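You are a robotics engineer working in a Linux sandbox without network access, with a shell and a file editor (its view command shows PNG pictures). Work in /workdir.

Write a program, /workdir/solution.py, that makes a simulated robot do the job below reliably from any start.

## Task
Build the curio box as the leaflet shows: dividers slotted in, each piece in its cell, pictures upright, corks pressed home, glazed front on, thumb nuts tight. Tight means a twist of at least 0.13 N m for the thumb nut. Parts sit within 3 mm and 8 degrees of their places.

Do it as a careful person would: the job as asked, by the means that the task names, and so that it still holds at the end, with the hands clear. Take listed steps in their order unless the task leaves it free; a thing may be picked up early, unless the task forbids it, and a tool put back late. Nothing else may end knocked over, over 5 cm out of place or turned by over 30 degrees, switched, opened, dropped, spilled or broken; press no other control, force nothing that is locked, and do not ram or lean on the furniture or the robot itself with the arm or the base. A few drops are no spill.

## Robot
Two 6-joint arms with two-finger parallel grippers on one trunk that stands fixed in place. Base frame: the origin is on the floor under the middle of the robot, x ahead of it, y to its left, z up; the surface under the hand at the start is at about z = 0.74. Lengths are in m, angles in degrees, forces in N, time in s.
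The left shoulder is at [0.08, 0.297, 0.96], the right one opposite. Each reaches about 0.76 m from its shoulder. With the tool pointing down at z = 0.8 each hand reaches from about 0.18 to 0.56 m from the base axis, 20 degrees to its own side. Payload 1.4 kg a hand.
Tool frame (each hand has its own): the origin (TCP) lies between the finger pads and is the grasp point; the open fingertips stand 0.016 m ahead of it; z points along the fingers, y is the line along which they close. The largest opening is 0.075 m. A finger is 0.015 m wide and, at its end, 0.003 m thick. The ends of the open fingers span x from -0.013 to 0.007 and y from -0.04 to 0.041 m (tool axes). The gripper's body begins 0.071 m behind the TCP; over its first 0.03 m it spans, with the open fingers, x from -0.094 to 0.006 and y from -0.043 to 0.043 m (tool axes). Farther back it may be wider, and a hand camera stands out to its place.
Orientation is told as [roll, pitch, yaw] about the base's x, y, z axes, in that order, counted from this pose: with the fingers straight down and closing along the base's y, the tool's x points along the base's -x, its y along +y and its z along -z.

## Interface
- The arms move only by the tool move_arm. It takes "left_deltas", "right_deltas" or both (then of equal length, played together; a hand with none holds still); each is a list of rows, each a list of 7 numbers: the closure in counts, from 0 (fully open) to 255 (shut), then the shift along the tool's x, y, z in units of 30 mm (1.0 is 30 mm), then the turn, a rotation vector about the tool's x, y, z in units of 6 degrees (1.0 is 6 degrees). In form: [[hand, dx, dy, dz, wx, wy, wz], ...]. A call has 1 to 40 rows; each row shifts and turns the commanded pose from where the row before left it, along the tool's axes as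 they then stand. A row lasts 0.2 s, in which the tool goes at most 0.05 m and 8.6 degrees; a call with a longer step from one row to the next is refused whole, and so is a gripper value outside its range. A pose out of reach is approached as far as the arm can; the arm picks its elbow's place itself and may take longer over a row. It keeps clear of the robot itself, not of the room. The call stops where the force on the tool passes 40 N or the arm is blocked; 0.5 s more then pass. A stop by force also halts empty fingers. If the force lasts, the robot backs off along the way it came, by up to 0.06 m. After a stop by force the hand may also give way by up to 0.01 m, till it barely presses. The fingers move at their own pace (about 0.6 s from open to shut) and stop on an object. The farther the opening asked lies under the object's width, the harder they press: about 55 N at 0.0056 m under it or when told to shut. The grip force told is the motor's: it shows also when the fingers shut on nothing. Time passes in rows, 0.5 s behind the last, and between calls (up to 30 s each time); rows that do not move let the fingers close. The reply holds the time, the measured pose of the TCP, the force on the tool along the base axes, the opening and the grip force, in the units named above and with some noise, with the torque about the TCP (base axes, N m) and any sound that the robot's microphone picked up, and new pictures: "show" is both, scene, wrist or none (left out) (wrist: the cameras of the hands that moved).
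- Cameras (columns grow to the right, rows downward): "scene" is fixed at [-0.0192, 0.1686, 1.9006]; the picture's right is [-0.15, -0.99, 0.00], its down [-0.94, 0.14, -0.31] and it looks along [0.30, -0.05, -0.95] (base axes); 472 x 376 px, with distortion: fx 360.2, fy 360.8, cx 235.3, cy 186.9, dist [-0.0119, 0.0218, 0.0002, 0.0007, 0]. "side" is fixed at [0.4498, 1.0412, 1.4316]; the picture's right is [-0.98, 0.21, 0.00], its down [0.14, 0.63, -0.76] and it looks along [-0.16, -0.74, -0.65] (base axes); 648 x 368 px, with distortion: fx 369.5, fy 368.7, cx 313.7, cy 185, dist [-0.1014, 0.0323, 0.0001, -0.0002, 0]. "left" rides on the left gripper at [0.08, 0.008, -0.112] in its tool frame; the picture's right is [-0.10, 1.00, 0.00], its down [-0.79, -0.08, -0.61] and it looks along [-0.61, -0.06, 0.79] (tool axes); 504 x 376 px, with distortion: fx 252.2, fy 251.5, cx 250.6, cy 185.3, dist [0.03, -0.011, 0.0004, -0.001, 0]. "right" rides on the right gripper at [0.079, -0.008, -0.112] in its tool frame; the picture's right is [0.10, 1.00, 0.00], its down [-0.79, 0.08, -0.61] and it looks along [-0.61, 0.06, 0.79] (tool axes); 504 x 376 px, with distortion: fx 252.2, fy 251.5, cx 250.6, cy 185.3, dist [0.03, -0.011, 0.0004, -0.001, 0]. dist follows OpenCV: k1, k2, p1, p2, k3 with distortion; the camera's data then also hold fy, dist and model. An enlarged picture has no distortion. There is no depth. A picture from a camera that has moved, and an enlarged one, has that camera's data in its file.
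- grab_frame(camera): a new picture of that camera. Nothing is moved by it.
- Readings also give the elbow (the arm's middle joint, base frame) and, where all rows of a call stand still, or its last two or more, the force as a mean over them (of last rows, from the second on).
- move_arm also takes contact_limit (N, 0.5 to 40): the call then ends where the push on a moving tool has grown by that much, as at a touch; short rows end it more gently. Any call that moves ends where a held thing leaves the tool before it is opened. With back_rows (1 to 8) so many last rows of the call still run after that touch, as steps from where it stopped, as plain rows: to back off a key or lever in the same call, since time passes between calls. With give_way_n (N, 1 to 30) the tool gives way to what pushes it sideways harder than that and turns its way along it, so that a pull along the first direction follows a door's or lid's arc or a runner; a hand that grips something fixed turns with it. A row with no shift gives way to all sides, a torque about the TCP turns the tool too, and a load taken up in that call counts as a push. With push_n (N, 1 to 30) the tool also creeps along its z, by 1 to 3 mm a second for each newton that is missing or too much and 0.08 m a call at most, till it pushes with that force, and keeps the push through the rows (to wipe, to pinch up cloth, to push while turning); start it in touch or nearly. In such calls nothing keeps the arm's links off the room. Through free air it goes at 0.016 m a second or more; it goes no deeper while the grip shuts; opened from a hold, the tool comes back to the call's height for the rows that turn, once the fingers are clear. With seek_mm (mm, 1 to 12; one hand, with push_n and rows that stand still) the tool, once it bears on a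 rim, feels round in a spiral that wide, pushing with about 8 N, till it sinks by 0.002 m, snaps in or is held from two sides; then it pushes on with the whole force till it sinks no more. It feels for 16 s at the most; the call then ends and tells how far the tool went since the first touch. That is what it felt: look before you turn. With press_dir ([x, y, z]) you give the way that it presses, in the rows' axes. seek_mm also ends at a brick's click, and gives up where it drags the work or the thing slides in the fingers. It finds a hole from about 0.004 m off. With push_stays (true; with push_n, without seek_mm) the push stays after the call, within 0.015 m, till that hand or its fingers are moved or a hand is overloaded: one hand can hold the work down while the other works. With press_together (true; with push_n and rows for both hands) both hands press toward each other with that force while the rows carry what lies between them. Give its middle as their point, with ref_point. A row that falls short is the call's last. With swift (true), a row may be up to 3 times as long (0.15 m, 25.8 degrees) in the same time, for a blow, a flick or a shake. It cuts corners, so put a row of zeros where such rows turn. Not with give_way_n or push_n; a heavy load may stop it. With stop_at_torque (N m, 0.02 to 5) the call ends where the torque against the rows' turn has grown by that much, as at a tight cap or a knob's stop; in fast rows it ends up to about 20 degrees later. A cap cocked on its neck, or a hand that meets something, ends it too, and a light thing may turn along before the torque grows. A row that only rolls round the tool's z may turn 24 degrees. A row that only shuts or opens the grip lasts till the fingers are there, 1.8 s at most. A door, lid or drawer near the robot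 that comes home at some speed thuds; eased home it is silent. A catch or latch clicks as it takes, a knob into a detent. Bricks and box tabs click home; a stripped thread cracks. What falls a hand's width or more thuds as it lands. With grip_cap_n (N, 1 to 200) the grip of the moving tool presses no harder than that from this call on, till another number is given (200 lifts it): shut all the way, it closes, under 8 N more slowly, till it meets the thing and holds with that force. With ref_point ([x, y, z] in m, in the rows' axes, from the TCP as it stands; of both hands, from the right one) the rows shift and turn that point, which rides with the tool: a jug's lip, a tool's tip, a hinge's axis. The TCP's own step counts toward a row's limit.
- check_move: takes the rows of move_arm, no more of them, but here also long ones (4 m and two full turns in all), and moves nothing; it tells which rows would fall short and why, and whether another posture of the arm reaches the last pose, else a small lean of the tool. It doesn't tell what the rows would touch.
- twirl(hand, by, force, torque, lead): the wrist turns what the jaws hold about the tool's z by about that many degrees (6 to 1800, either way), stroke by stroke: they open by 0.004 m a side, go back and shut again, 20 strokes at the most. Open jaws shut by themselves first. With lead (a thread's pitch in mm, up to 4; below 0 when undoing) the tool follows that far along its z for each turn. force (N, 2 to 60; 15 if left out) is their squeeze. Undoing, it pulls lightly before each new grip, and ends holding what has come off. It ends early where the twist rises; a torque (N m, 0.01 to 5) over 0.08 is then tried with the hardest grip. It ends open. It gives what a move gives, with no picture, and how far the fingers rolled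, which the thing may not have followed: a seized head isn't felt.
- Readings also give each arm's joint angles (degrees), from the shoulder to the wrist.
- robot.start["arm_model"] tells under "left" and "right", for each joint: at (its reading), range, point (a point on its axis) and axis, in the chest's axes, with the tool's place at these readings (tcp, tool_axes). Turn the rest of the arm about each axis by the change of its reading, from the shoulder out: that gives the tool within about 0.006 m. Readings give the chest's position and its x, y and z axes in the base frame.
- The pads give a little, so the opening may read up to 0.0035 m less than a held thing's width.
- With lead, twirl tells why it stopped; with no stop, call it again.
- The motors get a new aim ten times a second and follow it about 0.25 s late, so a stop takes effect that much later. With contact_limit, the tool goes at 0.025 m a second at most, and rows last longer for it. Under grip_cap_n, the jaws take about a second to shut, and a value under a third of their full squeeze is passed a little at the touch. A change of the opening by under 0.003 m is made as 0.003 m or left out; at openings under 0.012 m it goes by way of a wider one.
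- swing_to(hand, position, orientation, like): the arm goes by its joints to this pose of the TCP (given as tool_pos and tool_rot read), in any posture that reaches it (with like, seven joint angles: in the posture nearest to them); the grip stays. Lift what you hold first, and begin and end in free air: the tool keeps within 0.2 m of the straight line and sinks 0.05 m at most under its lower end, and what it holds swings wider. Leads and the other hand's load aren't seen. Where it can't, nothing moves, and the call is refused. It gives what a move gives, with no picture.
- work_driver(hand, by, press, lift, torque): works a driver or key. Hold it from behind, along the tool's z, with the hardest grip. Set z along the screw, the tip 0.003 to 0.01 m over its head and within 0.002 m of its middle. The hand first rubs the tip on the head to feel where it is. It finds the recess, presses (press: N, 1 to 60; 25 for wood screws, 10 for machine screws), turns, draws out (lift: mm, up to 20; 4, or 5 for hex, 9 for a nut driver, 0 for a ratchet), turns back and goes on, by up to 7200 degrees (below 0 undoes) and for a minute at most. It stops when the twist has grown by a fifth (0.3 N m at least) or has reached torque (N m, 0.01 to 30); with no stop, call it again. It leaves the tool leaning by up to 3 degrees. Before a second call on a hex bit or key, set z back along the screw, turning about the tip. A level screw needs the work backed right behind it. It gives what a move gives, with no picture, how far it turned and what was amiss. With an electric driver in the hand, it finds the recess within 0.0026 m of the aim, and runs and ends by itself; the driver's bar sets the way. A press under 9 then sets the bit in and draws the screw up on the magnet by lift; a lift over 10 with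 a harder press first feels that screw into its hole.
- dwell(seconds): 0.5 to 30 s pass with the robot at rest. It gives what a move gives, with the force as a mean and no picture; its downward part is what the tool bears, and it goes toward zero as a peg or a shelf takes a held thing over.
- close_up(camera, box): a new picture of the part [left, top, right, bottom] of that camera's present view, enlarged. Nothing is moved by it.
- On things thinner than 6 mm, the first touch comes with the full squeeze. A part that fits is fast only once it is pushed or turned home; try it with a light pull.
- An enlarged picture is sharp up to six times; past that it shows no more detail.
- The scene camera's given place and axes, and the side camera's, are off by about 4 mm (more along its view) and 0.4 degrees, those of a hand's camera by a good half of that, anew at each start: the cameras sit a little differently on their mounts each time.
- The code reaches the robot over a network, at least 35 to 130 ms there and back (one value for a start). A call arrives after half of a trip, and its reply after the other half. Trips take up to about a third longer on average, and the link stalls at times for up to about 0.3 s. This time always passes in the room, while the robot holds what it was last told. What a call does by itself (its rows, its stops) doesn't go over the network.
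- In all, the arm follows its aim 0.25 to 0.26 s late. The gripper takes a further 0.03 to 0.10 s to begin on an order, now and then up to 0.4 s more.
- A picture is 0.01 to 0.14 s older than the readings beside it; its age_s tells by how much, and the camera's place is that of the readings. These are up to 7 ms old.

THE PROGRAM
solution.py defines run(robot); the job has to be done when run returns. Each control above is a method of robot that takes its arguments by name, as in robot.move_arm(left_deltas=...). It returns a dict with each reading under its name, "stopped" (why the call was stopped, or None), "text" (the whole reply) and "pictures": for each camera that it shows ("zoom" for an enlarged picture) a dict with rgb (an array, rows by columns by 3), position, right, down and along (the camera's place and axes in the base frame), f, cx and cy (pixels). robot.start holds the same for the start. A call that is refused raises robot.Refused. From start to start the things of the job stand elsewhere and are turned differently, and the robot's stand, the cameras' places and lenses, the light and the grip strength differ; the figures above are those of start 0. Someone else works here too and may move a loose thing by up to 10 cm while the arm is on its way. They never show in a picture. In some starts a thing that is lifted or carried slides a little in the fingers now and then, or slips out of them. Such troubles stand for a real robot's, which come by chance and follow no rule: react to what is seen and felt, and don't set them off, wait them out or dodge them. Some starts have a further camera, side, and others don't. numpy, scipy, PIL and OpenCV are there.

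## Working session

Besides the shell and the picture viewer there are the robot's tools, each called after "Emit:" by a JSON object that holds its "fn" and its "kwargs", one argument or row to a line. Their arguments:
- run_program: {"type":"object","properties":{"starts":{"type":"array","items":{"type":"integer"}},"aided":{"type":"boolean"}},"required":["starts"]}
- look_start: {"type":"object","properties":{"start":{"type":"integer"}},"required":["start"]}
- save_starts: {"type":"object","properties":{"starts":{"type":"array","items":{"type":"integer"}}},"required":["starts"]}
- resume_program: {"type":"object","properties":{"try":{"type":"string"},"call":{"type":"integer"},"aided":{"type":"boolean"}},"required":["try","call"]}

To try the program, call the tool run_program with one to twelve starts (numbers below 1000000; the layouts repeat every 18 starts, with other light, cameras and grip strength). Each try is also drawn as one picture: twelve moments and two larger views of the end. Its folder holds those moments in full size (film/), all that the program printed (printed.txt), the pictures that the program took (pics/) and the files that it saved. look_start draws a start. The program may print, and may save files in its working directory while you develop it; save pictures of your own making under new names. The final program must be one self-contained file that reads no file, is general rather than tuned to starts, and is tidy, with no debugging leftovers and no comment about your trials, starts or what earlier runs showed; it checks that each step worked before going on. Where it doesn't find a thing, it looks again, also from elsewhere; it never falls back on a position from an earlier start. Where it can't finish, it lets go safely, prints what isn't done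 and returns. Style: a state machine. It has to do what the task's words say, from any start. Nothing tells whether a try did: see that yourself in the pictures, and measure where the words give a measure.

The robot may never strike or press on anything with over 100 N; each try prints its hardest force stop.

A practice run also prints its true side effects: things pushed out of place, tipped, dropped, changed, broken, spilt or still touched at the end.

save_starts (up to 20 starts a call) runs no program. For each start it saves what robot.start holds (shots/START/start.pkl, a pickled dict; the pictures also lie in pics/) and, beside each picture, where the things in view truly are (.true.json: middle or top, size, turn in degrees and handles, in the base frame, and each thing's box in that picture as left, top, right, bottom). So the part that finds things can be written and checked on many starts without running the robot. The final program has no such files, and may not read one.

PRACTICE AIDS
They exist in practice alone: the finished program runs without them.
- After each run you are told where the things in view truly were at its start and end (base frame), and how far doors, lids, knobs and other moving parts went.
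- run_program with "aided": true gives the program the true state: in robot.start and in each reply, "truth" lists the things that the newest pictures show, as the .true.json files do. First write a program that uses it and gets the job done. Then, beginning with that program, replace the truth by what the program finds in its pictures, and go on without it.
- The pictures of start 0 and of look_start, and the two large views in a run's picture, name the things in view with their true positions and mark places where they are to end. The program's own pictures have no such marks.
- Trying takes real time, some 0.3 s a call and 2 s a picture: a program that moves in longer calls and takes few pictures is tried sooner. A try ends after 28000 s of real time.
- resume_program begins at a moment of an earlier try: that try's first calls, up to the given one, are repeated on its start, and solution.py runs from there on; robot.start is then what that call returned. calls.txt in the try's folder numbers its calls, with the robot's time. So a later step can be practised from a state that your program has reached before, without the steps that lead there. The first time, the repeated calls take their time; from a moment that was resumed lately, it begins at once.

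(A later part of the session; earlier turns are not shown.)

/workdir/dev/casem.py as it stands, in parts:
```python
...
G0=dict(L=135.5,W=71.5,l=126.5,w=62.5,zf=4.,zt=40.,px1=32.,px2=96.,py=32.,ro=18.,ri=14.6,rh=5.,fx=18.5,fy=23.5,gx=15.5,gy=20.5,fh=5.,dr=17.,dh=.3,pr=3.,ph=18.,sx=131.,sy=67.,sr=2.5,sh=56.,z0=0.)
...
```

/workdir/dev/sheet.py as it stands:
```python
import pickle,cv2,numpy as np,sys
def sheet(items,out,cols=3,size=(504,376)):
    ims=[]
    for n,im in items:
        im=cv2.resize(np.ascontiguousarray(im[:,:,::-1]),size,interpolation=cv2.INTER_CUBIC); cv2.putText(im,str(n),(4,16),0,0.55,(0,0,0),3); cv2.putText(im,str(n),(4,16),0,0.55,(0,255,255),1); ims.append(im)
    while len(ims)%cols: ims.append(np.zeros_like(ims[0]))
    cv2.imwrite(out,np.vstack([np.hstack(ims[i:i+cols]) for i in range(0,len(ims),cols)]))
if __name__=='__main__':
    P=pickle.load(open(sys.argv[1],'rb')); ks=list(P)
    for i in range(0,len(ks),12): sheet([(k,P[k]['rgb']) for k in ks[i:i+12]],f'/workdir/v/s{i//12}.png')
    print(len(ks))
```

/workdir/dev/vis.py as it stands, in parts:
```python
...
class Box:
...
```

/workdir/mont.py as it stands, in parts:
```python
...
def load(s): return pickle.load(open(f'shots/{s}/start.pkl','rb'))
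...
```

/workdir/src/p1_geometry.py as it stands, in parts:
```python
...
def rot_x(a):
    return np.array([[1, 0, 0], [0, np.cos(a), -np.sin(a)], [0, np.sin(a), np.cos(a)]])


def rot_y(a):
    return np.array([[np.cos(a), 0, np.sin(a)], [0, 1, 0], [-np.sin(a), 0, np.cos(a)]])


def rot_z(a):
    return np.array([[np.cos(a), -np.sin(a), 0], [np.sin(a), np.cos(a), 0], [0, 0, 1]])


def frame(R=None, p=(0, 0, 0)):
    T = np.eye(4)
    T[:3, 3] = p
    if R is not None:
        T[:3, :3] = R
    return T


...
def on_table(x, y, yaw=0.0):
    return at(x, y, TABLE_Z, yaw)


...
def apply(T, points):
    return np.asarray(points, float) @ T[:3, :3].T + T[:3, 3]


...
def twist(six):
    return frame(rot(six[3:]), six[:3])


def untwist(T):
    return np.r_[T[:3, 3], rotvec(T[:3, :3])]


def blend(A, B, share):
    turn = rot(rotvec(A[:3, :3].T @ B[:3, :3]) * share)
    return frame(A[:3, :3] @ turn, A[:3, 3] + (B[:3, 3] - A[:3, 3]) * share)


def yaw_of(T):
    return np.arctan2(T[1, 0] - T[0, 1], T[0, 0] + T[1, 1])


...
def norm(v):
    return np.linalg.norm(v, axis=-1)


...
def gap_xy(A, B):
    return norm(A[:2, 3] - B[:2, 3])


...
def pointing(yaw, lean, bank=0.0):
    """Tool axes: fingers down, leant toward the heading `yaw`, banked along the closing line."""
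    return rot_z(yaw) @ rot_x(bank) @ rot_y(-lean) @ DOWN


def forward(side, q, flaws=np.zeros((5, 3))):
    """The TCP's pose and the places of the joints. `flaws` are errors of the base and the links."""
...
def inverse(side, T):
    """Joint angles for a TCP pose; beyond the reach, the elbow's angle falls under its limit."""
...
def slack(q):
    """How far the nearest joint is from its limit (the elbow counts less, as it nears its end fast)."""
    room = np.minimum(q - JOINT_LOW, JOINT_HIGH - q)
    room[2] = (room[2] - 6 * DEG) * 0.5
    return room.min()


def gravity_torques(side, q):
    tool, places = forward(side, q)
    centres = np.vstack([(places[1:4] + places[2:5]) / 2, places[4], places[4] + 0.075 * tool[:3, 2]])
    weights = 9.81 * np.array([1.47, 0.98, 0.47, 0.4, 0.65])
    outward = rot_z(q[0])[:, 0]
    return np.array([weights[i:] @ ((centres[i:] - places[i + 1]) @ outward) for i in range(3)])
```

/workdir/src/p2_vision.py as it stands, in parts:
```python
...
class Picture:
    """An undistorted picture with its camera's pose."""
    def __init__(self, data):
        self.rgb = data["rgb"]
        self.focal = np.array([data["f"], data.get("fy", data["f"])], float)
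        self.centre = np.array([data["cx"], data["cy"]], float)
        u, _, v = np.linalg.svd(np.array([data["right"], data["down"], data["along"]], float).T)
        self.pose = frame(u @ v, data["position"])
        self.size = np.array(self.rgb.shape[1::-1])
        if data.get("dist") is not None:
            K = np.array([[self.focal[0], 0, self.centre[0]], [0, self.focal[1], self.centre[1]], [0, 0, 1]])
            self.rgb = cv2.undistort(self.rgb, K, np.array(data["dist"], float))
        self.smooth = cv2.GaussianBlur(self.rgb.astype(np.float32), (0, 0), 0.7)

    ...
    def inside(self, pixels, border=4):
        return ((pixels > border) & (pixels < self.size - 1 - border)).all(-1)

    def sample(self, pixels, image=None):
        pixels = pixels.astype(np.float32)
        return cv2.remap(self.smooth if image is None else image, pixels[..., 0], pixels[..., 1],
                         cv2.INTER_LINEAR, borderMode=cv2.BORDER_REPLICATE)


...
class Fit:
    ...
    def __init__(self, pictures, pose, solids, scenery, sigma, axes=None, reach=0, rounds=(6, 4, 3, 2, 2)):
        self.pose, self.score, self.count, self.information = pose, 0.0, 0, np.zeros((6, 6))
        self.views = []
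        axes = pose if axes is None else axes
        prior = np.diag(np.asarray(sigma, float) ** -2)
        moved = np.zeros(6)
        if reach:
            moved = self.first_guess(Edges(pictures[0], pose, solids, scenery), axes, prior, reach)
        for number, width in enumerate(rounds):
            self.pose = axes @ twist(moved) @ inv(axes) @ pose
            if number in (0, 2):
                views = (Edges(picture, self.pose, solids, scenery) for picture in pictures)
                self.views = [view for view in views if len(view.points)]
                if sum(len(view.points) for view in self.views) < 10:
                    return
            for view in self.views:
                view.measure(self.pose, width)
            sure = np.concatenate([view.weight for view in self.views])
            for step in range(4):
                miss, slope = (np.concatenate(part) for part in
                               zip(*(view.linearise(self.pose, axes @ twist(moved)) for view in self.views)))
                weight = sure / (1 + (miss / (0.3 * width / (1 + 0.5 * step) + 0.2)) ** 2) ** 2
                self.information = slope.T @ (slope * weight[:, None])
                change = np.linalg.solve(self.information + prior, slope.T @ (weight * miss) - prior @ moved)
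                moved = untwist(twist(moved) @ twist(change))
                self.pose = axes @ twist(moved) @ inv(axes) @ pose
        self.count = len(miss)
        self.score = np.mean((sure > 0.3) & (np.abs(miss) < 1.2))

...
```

```bash
cd /workdir; cat > src/p4_arm.py <<'E'


# ---------------------------------------------------------------------------------------------
# Calibration and arm motion

class Calibration:
    """A Kalman filter for what the readings get wrong, and for the place of the case.

    Per arm it holds the joints' offsets and sag, the links' flaws and the seat of the camera.
    """
    PART = {"left": slice(0, 30), "right": slice(30, 60)}

    def __init__(self):
        mean = np.r_[np.zeros(6), np.array([0.05, 0.05, 0.5]) * DEG, np.zeros(21)]
        spread = np.r_[np.array([1.2, 1.2, 1.2, 3, 2, 3, 0.04, 0.04, 0.3]) * DEG, np.full(15, 0.7 * MM),
                       np.full(3, 3 * MM), np.full(3, 0.25 * DEG)]
        self.state = np.r_[mean, mean, 0, 0, 0]
        self.covariance = np.diag(np.r_[spread, spread, 1, 1, 1] ** 2)
        self.mounts = {}

    def tool(self, side, q, state=None):
        own = (self.state if state is None else state)[self.PART[side]]
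        angles = q + own[:6]
        angles[1:4] += own[6:9] * gravity_torques(side, q)
        return forward(side, angles, own[9:24].reshape(5, 3))[0]

    def camera(self, side, q, state=None):
        own = (self.state if state is None else state)[self.PART[side]]
        return self.tool(side, q, state) @ self.mounts[side] @ twist(own[24:])

    def case(self, state=None):
        return on_table(*(self.state if state is None else state)[60:])

    def angles(self, side, pose):
        """The joint readings at which the tool truly has this pose."""
        wanted = inverse(side, pose)
        q = wanted - self.state[self.PART[side]][:6]
        for _ in range(2 if slack(q) > -5 * DEG else 0):
            q = q + wanted - inverse(side, self.tool(side, q))
        return q

    def loosen_case(self, shift, pose=None):
        if pose is not None:
            self.state[60:] = *pose[:2, 3], yaw_of(pose)
        self.covariance[60:, 60:] += np.diag([shift, shift, shift / 0.15]) ** 2

    def update(self, side, q, fit, body, noise):
        """Takes in the fit of a body whose pose `body(state)` gives; returns how surprising it was."""
        camera, axes, expected = self.camera(side, q), fit.axes, inv(body(self.state))

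        def apparent(state):
            return untwist(inv(axes) @ camera @ inv(self.camera(side, q, state)) @ body(state) @ expected @ axes)

        seen = untwist(inv(axes) @ fit.pose @ expected @ axes)
        noise = np.linalg.inv(fit.information * 0.3 + 1e-3 * np.eye(6)) + np.diag(noise) ** 2
        used = np.r_[np.arange(60)[self.PART[side]], 60:63]
        state, H = self.state.copy(), np.zeros((6, 63))
        for _ in range(2):
            here = apparent(state)
            H[:, used] = np.array([apparent(state + 1e-5 * step) - here for step in np.eye(63)[used]]).T / 1e-5
            spread = H @ self.covariance @ H.T + noise
            gain = self.covariance @ H.T @ np.linalg.inv(spread)
            miss = seen - here + H @ (state - self.state)
            state = self.state + gain @ miss
        self.state, self.covariance = state, self.covariance - gain @ spread @ gain.T
        return np.sqrt(miss @ np.linalg.solve(spread, miss) / 6)


class Arm:
    """One arm, moved and read in true poses."""

    def __init__(self, robot, side, calibration):
        self.robot, self.side, self.calibration = robot, side, calibration
        self.closure = 0.0
        self.take(robot.start)
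        self.command = self.reading
        calibration.mounts[side] = inv(self.reading) @ Picture(robot.start["pictures"][side]).pose

    def take(self, reply):
        roll, pitch, yaw = np.array(reply[self.side + "_tool_rot"]) * DEG
        self.reading = frame(rot_z(yaw) @ rot_y(pitch) @ rot_x(roll) @ DOWN, reply[self.side + "_tool_pos"])
        self.q = inverse(self.side, self.reading)
        self.width = reply[self.side + "_width"]
        self.force = np.array(reply[self.side + "_ft_force"])
        self.torque = np.array(reply[self.side + "_wrist_torque"])
        self.reply = reply

    @property
    def pose(self):
        return self.calibration.tool(self.side, self.q)

    @property
    def camera(self):
        return self.calibration.camera(self.side, self.q)

    def angles(self, pose):
        return self.calibration.angles(self.side, pose)

    def as_read(self, pose):
        return forward(self.side, self.angles(pose))[0]

    def send(self, poses, pause=0, **options):
        """Commands these poses (as read), one a row. Tells whether the arm went through unstopped."""
        rows = []
        for pose in list(poses) + [None] * pause:
            step = np.zeros(6) if pose is None else untwist(inv(self.command) @ pose)
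            self.command = self.command if pose is None else pose
            rows.append([float(v) for v in (self.closure, *step[:3] / 0.03, *step[3:] / (6 * DEG))])
        for first in range(0, len(rows), 40):
            self.take(self.robot.move_arm(**{self.side + "_deltas": rows[first:first + 40]}, **options))
            if self.reply["stopped"]:
                self.command = self.reading
                return False
        return True

    def line(self, *targets, step=40 * MM, turn=7 * DEG, **options):
        """Goes straight through these true poses."""
        poses, last = [], self.command
        for target in map(self.as_read, targets):
            way = untwist(inv(last) @ target)
            count = int(max(norm(way[:3]) / step, norm(way[3:]) / turn)) + 1
            poses += [blend(last, target, (k + 1) / count) for k in range(count)]
            last = target
        return self.send(poses, **options)

    def swing(self, *waypoints, **options):
        """Goes by the joints through these joint readings."""
        poses, last = [], inverse(self.side, self.command)
        for q in waypoints:
            coarse = [forward(self.side, last + (q - last) * share)[0] for share in np.linspace(0, 1, 11)]
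            ways = np.array([untwist(inv(a) @ b) for a, b in zip(coarse, coarse[1:])])
            count = int(10 * max(norm(ways[:, :3]).max() / 0.045, norm(ways[:, 3:]).max() / (8 * DEG))) + 1
            poses += [forward(self.side, last + (q - last) * (k + 1) / count)[0] for k in range(count)]
            last = q
        return self.send(poses, **options)

    def nudge(self, target, gain=1.0, **options):
        """Moves the command by what the tool lacks of this true pose."""
        lack = untwist(inv(self.reading) @ self.as_read(target)) * gain
        count = int(max(norm(lack[:3]) / 0.01, norm(lack[3:]) / (4 * DEG))) + 1
        return self.send([self.command @ twist(lack * (k + 1) / count) for k in range(count)], **options)

    def settle(self, target, across=0.8 * MM, height=1.5 * MM, tries=5):
        for _ in range(tries):
            if gap_xy(self.pose, target) < across and abs(self.pose[2, 3] - target[2, 3]) < height:
                break
            self.nudge(target, 0.8)

    def jaws(self, width, **options):
        self.closure = float(np.clip(255 * (1 - width / 0.075), 0, 255))
        return self.send([], pause=1, **options)

    def picture(self):
        picture = Picture(self.robot.grab_frame(camera=self.side)["pictures"][self.side])
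        picture.pose = self.camera
        return picture


def close_up(robot, camera, whole, points, most=6.0):
    """An enlarged picture that holds these points, with its pose carried over from the whole picture."""
    pixels = np.clip(whole.pixels(points), 0, whole.size)
    half = whole.size / 2 * np.clip((np.ptp(pixels, axis=0) / whole.size).max(), 1 / most, 1)
    middle = np.clip((pixels.min(0) + pixels.max(0)) / 2, half, whole.size - half)
    box = [int(round(v)) for v in (*(middle - half), *(middle + half))]
    picture = Picture(robot.close_up(camera=camera, box=box)["pictures"]["zoom"])
    picture.pose = whole.pose @ inv(whole.told) @ picture.told
    return picture
E
python3 - <<'E'
s=open('/workdir/src/p2_vision.py').read()
s=s.replace('self.pose = frame(u @ v, data["position"])','self.pose = self.told = frame(u @ v, data["position"])')
s=s.replace('''        axes = pose if axes is None else axes
''','''        self.axes = axes = pose if axes is None else axes
''')
open('/workdir/src/p2_vision.py','w').write(s)
E
cat > dev/build.sh <<'E'
#!/bin/bash
# usage: build.sh [experiment file]  -> solution.py ; lib only -> dev/lib.py
cd /workdir; cat src/p*.py > dev/lib.py
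if [ -n "$1" ]; then cat dev/lib.py "$1" > solution.py; else cp dev/lib.py solution.py; fi
python3 -m py_compile solution.py
E
chmod +x dev/build.sh; mkdir -p exp; cat > exp/e1.py <<'E'
import pickle
def run(robot):
    cal=Calibration(); L=Arm(robot,'left',cal); P={}
    whole=Picture(robot.start['pictures']['scene']); cam=whole.pose[:3,3]
    for name,Rm,w in (('yz_open',pointing(0,90*DEG),.075),('yz_shut',pointing(0,90*DEG),0),('xz_shut',rot_x(np.pi/2)@pointing(0,90*DEG),0),('xz_open',rot_x(np.pi/2)@pointing(0,90*DEG),.075)):
        T=frame(Rm,[cam[0]+.02,cam[1]+.03,1.28]); q=L.angles(T); print(np.degrees(q).round())
        L.swing(q); L.jaws(w)
        for z,o in ((6,0.02),(3,0.09)):
            p=close_up(robot,'scene',whole,apply(L.reading,[[-.02,0,-o]]),z); P[f'{name}{z}']=dict(rgb=p.rgb,pose=p.pose,focal=p.focal,centre=p.centre,tool=L.reading,w=L.width)
        p=L.picture(); P[name+'_w']=dict(rgb=p.rgb,pose=p.told,focal=p.focal,centre=p.centre,tool=L.reading,w=L.width)
    pickle.dump(P,open('pics.pkl','wb'))
E
dev/build.sh exp/e1.py
```

```text
(no output)
```

Emit:
{"fn": "run_program", "kwargs": {
  "starts": [5],
  "aided": true
}}

```text
start 5: the program ran to its end; ended at 12 s after 20 calls; force stops 0; side effects: none; picture: runs/008_start5/film.png
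truly, at the start (base frame, m): black curio case middle [0.498, 0.091, 0.769], turned -90.0 degrees; long divider middle [0.642, -0.26, 0.762], turned -89.0 degrees; short divider middle [0.606, -0.181, 0.762], turned -89.0 degrees; short divider middle [0.609, -0.341, 0.762], turned -89.0 degrees; short divider middle [0.574, -0.261, 0.762], turned -89.0 degrees; red pigment jar middle [0.461, -0.345, 0.751], turned 47.0 degrees; blue pigment jar middle [0.362, 0.075, 0.751], turned 46.0 degrees; green pigment jar middle [0.751, -0.175, 0.751], turned -155.0 degrees; red cotton reel middle [0.39, -0.249, 0.755], turned 129.0 degrees; black cotton reel middle [0.362, -0.371, 0.755], turned -178.0 degrees; fish picture block middle [0.359, -0.009, 0.753], turned 78.0 degrees; bee picture block middle [0.7, -0.367, 0.753], turned -109.0 degrees; watch picture block middle [0.467, -0.428, 0.753], turned -23.0 degrees; glazed front middle [0.431, 0.418, 0.753], turned -91.0 degrees; cork stopper middle [0.444, -0.096, 0.748], turned -72.0 degrees; cork stopper middle [0.384, -0.316, 0.748], turned -100.0 degrees
truly, at the end (base frame, m): black curio case middle [0.498, 0.091, 0.769], turned -90.0 degrees; long divider middle [0.642, -0.26, 0.762], turned -89.0 degrees; short divider middle [0.606, -0.181, 0.762], turned -89.0 degrees; short divider middle [0.609, -0.341, 0.762], turned -89.0 degrees; short divider middle [0.574, -0.261, 0.762], turned -89.0 degrees; red pigment jar middle [0.461, -0.345, 0.751], turned 47.0 degrees; blue pigment jar middle [0.362, 0.075, 0.751], turned 46.0 degrees; green pigment jar middle [0.751, -0.175, 0.751], turned -155.0 degrees; red cotton reel middle [0.39, -0.249, 0.755], turned 129.0 degrees; black cotton reel middle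 [0.362, -0.371, 0.755], turned -178.0 degrees; fish picture block middle [0.359, -0.009, 0.753], turned 78.0 degrees; bee picture block middle [0.7, -0.367, 0.753], turned -109.0 degrees; watch picture block middle [0.467, -0.428, 0.753], turned -23.0 degrees; glazed front middle [0.431, 0.418, 0.753], turned -91.0 degrees; cork stopper middle [0.444, -0.096, 0.748], turned -72.0 degrees; cork stopper middle [0.384, -0.316, 0.748], turned -100.0 degrees
[-10.  46.  10.  32. -10.  -0.]
[-10.  46.  10.  32. -10.  -0.]
[-15.  34.  46.   9. -15.  90.]
[-15.  34.  46.   9. -15.  90.]
```

```bash
cd /workdir; cat > dev/t10.py <<'E'
import sys; sys.path.insert(0,'/workdir/dev')
from lib import *; import pickle
from sheet import sheet
P=pickle.load(open('/workdir/runs/008_start5/pics.pkl','rb'))
def mk(d):
    p=Picture.__new__(Picture); p.__dict__.update(d); p.size=np.array(p.rgb.shape[1::-1]); p.smooth=p.rgb.astype(np.float32); return p
items=[]
for k,d in P.items():
    if k.endswith('_w'): continue
    p=mk(d); T=d['tool']; z=int(k[-1])
    R=.06 if z==6 else .13
    # plane through the tool: rows = z, cols = y or x
    zz=np.linspace(-2*R*.8,2*R*.2,500); aa=np.linspace(-R,R,500)
    Z,A=np.meshgrid(zz,aa,indexing='ij')
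    X=np.stack([0*A,A,Z],-1) if k[:2]=='yz' else np.stack([A-.02,0*A,Z],-1)
    im=p.sample(p.pixels(apply(T,X)))
    im=(255*(im/255)**.6).astype(np.uint8)
    st=.01 if z==6 else .02
    for v in np.arange(-.3,.3,st):
        c=(v+R+(0 if k[:2]=='yz' else .02))/(2*R)*499; r=(v-zz[0])/(2*R)*499
        col=(255,0,0) if abs(v)<1e-6 else (255,255,0)
        if 0<=c<500: im[::4,int(c)]=col
        if 0<=r<500: im[int(r),::4]=col
    items.append((k,im))
sheet([i for i in items if i[0] in('yz_open6','yz_shut6','xz_shut6','yz_open3','yz_shut3','xz_shut3')],'/workdir/v/s0.png',3,(500,500))
E
python3 dev/t10.py
```

```text
(no output)
```

View /workdir/v/s0.png

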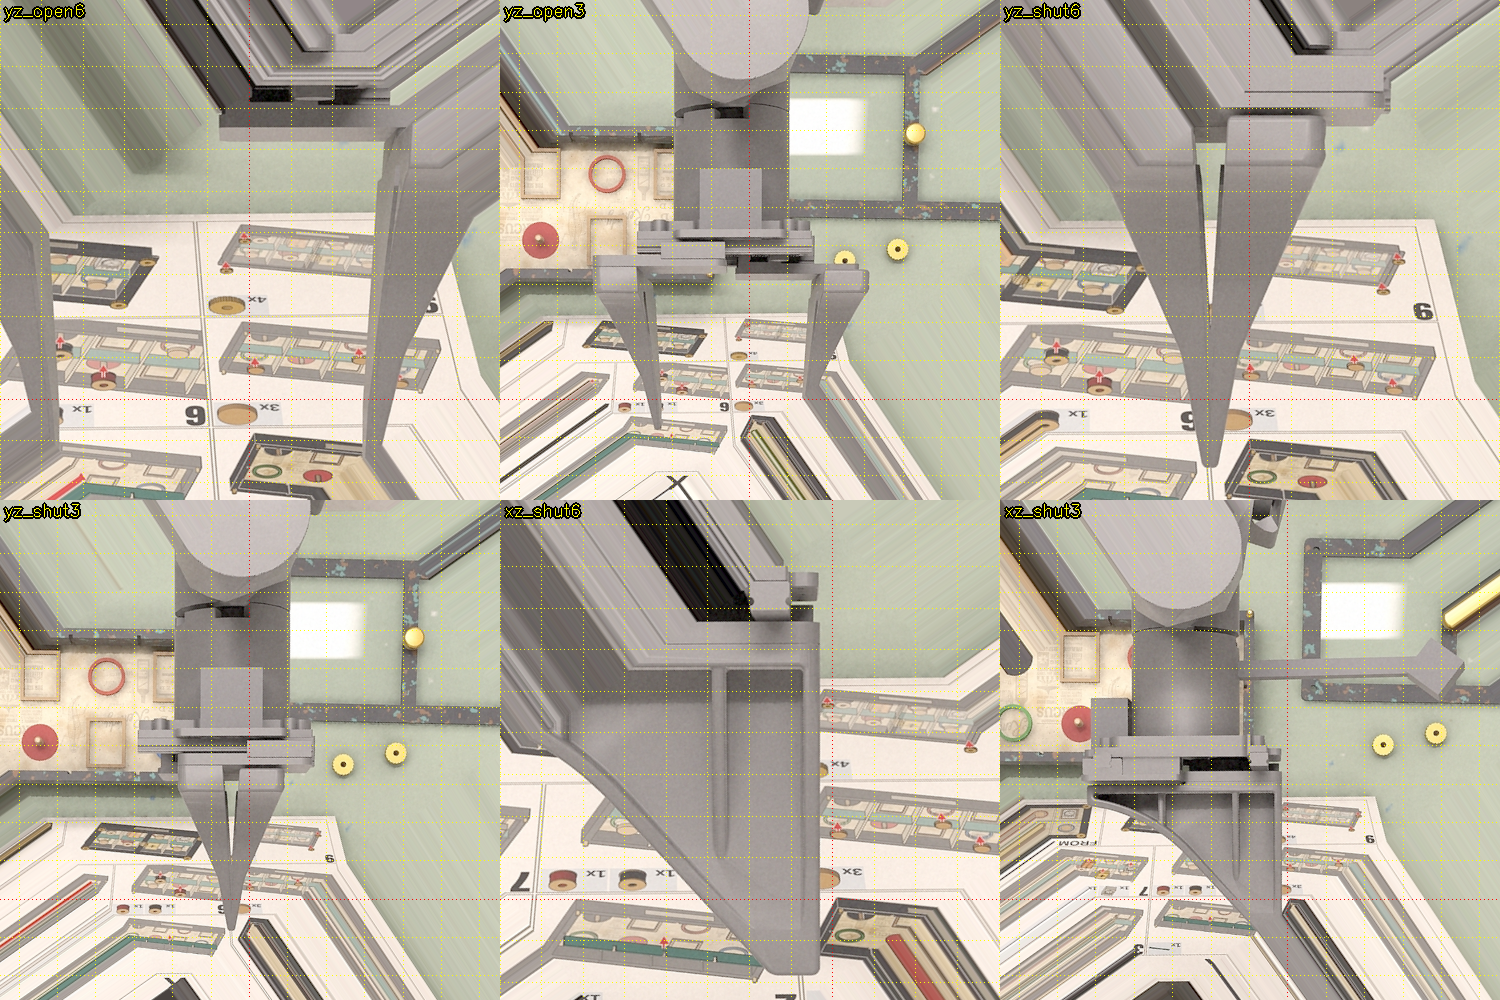

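```bash
cd /workdir; cat > dev/t11.py <<'E'
import sys; sys.path.insert(0,'/workdir/dev')
from lib import *; import pickle,json
from sheet import sheet
def truth(s):
    T={}
    for cam in ('scene','side'):
        j=json.load(open(f'/workdir/shots/{s}/pics/000_{cam}.true.json'))
        for t in (j if isinstance(j,list) else j['things']): T.setdefault(t['name'],t)
    return T
if __name__=='__main__':
  items=[]
  for s in range(18):
    d=pickle.load(open(f'/workdir/shots/{s}/start.pkl','rb')); T=truth(s); c=T['black curio case']
    p=Picture(d['pictures']['side']); C=np.array(c['centre'])
    y0,y1,x0,hh,bk=-.14,.33,.10,.25,.13
    W=np.array([[x0,y0,0],[x0,y1,0],[x0+bk,y1,hh],[x0+bk,y0,hh],[x0,y0,0]])+[C[0],C[1],.74]
    u=p.pixels(W); m=p.pixels(C+[.12,.1,.08]); lo=(m-[130,110]).astype(int).clip(0)
    im=cv2.resize(p.rgb[lo[1]:lo[1]+220,lo[0]:lo[0]+260],None,fx=1.5,fy=1.5)
    cv2.polylines(im,[((u-lo)*1.5).astype(np.int32)],False,(255,0,0),1)
    items.append((s,cv2.copyMakeBorder(im,0,330-im.shape[0],0,390-im.shape[1],0)))
  sheet(items[:16],'/workdir/v/s0.png',4,(390,330))
E
python3 dev/t11.py
```

```text
(no output)
```

View /workdir/v/s0.png

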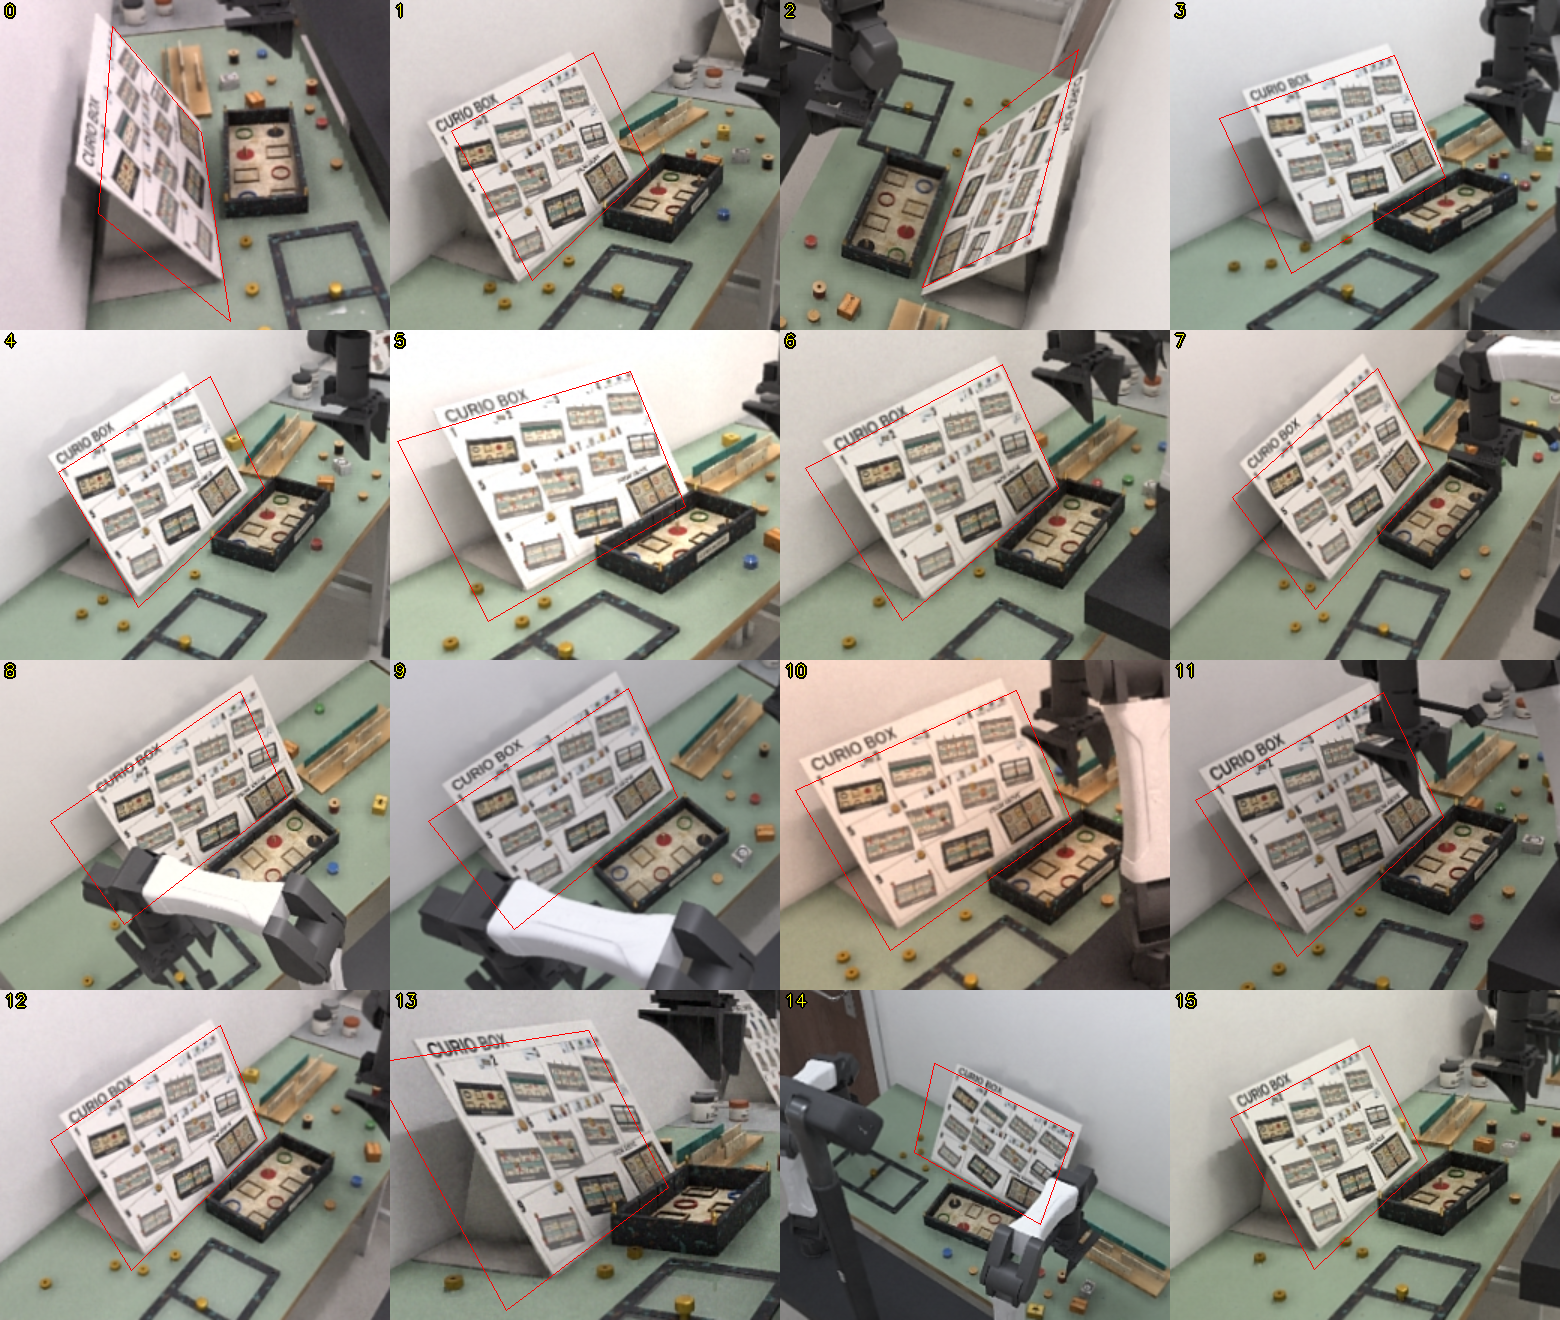

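```bash
cd /workdir; cat > dev/t12.py <<'E'
from t11 import *
np.set_printoptions(precision=1,suppress=True,linewidth=200)
TAB=[(on_table(0,0),[Box((-100,-900,-30),(1000,900,0),(150,178,150),(150,178,150))])]
items=[]
def sheet_model(w,h): return [Box((0,-w/2,-2),(h,w/2,0),(240,240,240),(240,240,240),8*MM)]
from casem import G0
for s in range(18):
    d=pickle.load(open(f'/workdir/shots/{s}/start.pkl','rb')); T=truth(s); c=T['black curio case']; C=np.array(c['centre'])
    ps=[Picture(d['pictures'][k]) for k in ('side','scene')]
    case=(on_table(C[0],C[1],np.radians(c['yaw'])),[Box((-136,-72,0),(136,72,41),UNKNOWN,UNKNOWN)])
    best=None
    for dy in (.04,.07,.10):
      for dx in (.10,.115,.13):
        P=on_table(C[0]+dx,C[1]+dy)@frame(rot_y(-60*DEG))
        f=Fit(ps,P,sheet_model(420,305),TAB+[case],[.02,.02,.003,.005,.05,.05],axes=on_table(C[0]+dx,C[1]+dy),rounds=(8,6,4,3,2))
        if best is None or f.score>best.score: best=f
    P=best.pose; print(s,round(best.score,2),(P[:3,3]-[C[0],C[1],.74])*1e3,np.degrees(np.arcsin(P[2,0])).round(1),np.degrees(np.arctan2(-P[0,1],P[1,1])).round(1),c['yaw'])
    p=ps[0]; W=apply(P,[[0,-.21,0],[0,.21,0],[.305,.21,0],[.305,-.21,0],[0,-.21,0]])
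    u=p.pixels(W); m=p.pixels(C+[.12,.1,.08]); lo=(m-[130,110]).astype(int).clip(0)
    im=cv2.resize(p.rgb[lo[1]:lo[1]+220,lo[0]:lo[0]+260],None,fx=1.5,fy=1.5)
    cv2.polylines(im,[((u-lo+.25)*1.5).astype(np.int32)],False,(255,0,0),1)
    items.append((s,cv2.copyMakeBorder(im,0,330-im.shape[0],0,390-im.shape[1],0)))
sheet([items[i] for i in (0,1,2,5)],'/workdir/v/s0.png',4,(390,330))
E
cd dev; python3 t12.py
```

```text
0 0.9 [102.7  54.9  11.8] 60.6 -0.1 -96.0
1 0.59 [114.4 123.8  -1.1] 60.1 -2.4 -91.0
2 0.89 [99.6 45.   6.8] 60.5 0.3 -90.0
3 0.59 [137.2  61.3   1.7] 60.5 -0.4 -97.0
4 0.89 [106.1 108.7  -0.4] 59.9 1.8 -89.0
5 0.8 [102.3  32.3   0.4] 60.3 0.4 -90.0
6 0.76 [102.2  73.4   3.5] 60.2 -0.8 -85.0
7 0.89 [116.4  62.5  12.2] 61.4 1.4 -95.0
8 1.0 [79.3 31.2  6.1] 58.6 0.4 -89.0
9 0.94 [122.5  59.7  -2.1] 61.0 0.4 -93.0
10 0.74 [118.5  85.2   7.6] 61.6 -1.7 -90.0
11 0.8 [105.8  78.6   1.5] 60.2 -1.6 -91.0
12 0.84 [100.5  77.9  -4.4] 60.9 -0.3 -93.0
13 0.99 [86.2 41.2  1.6] 59.9 0.2 89.0
14 0.82 [101.6  52.5   3. ] 60.5 -0.1 99.0
15 0.87 [132.9  50.2  -5.7] 59.9 -0.5 -99.0
16 0.55 [108.4  72.7   0.7] 60.6 -0.4 -84.0
17 1.0 [112.  118.2   9.3] 59.8 2.9 -89.0
```

View /workdir/v/s0.png

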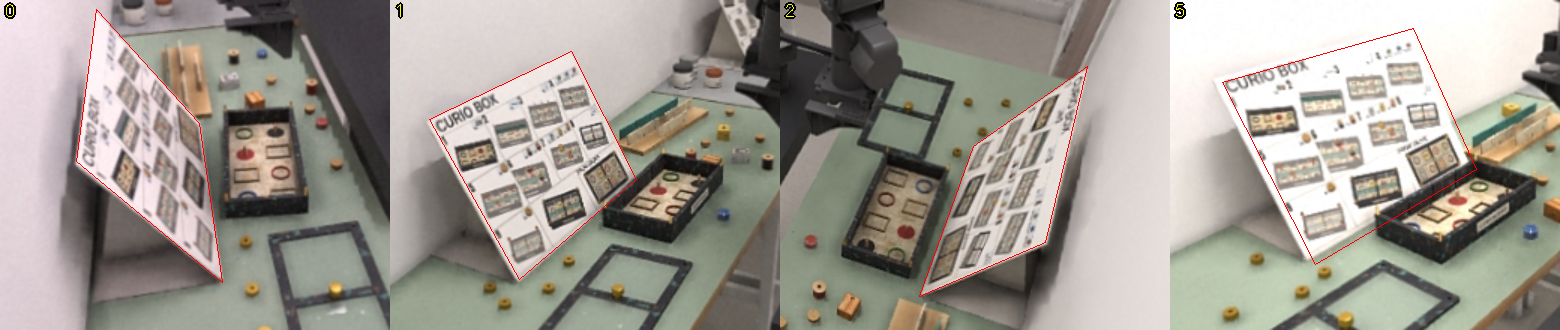

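```bash
cd /workdir; cat > dev/t13.py <<'E'
from t11 import *
items=[]
def ortho(p,z,x0,x1,y0,y1,res,grid=.1):
    X,Y=np.meshgrid(np.arange(x1,x0,-res),np.arange(y1,y0,-res),indexing='ij')
    u=p.pixels(np.stack([X,Y,0*X+z],-1)); im=p.sample(u,p.rgb)*p.inside(u,0)[...,None].astype(np.uint8)
    if grid:
        for v in np.arange(-1,1.01,grid):
            r=int(round((x1-v)/res)); c=int(round((y1-v)/res)); col=(255,0,0) if abs(v)<1e-6 else (255,255,0)
            if 0<=r<im.shape[0]: im[r,::5]=col
            if 0<=c<im.shape[1]: im[::5,c]=col
    return im
if __name__=='__main__':
  for s,k,z in ((0,'scene',.96),(13,'scene',.96),(3,'scene',.74),(10,'scene',.74)):
    d=pickle.load(open(f'/workdir/shots/{s}/start.pkl','rb'))
    items.append((f'{s} z={z}',ortho(Picture(d['pictures'][k]),z,-.1,.9,-.7,.8,.002)))
  for s in (8,14):
    d=pickle.load(open(f'/workdir/shots/{s}/start.pkl','rb')); items.append((s,d['pictures']['side']['rgb']))
  sheet(items,'/workdir/v/s0.png',2,(750,500))
E
cd dev; python3 t13.py
```

```text
(no output)
```

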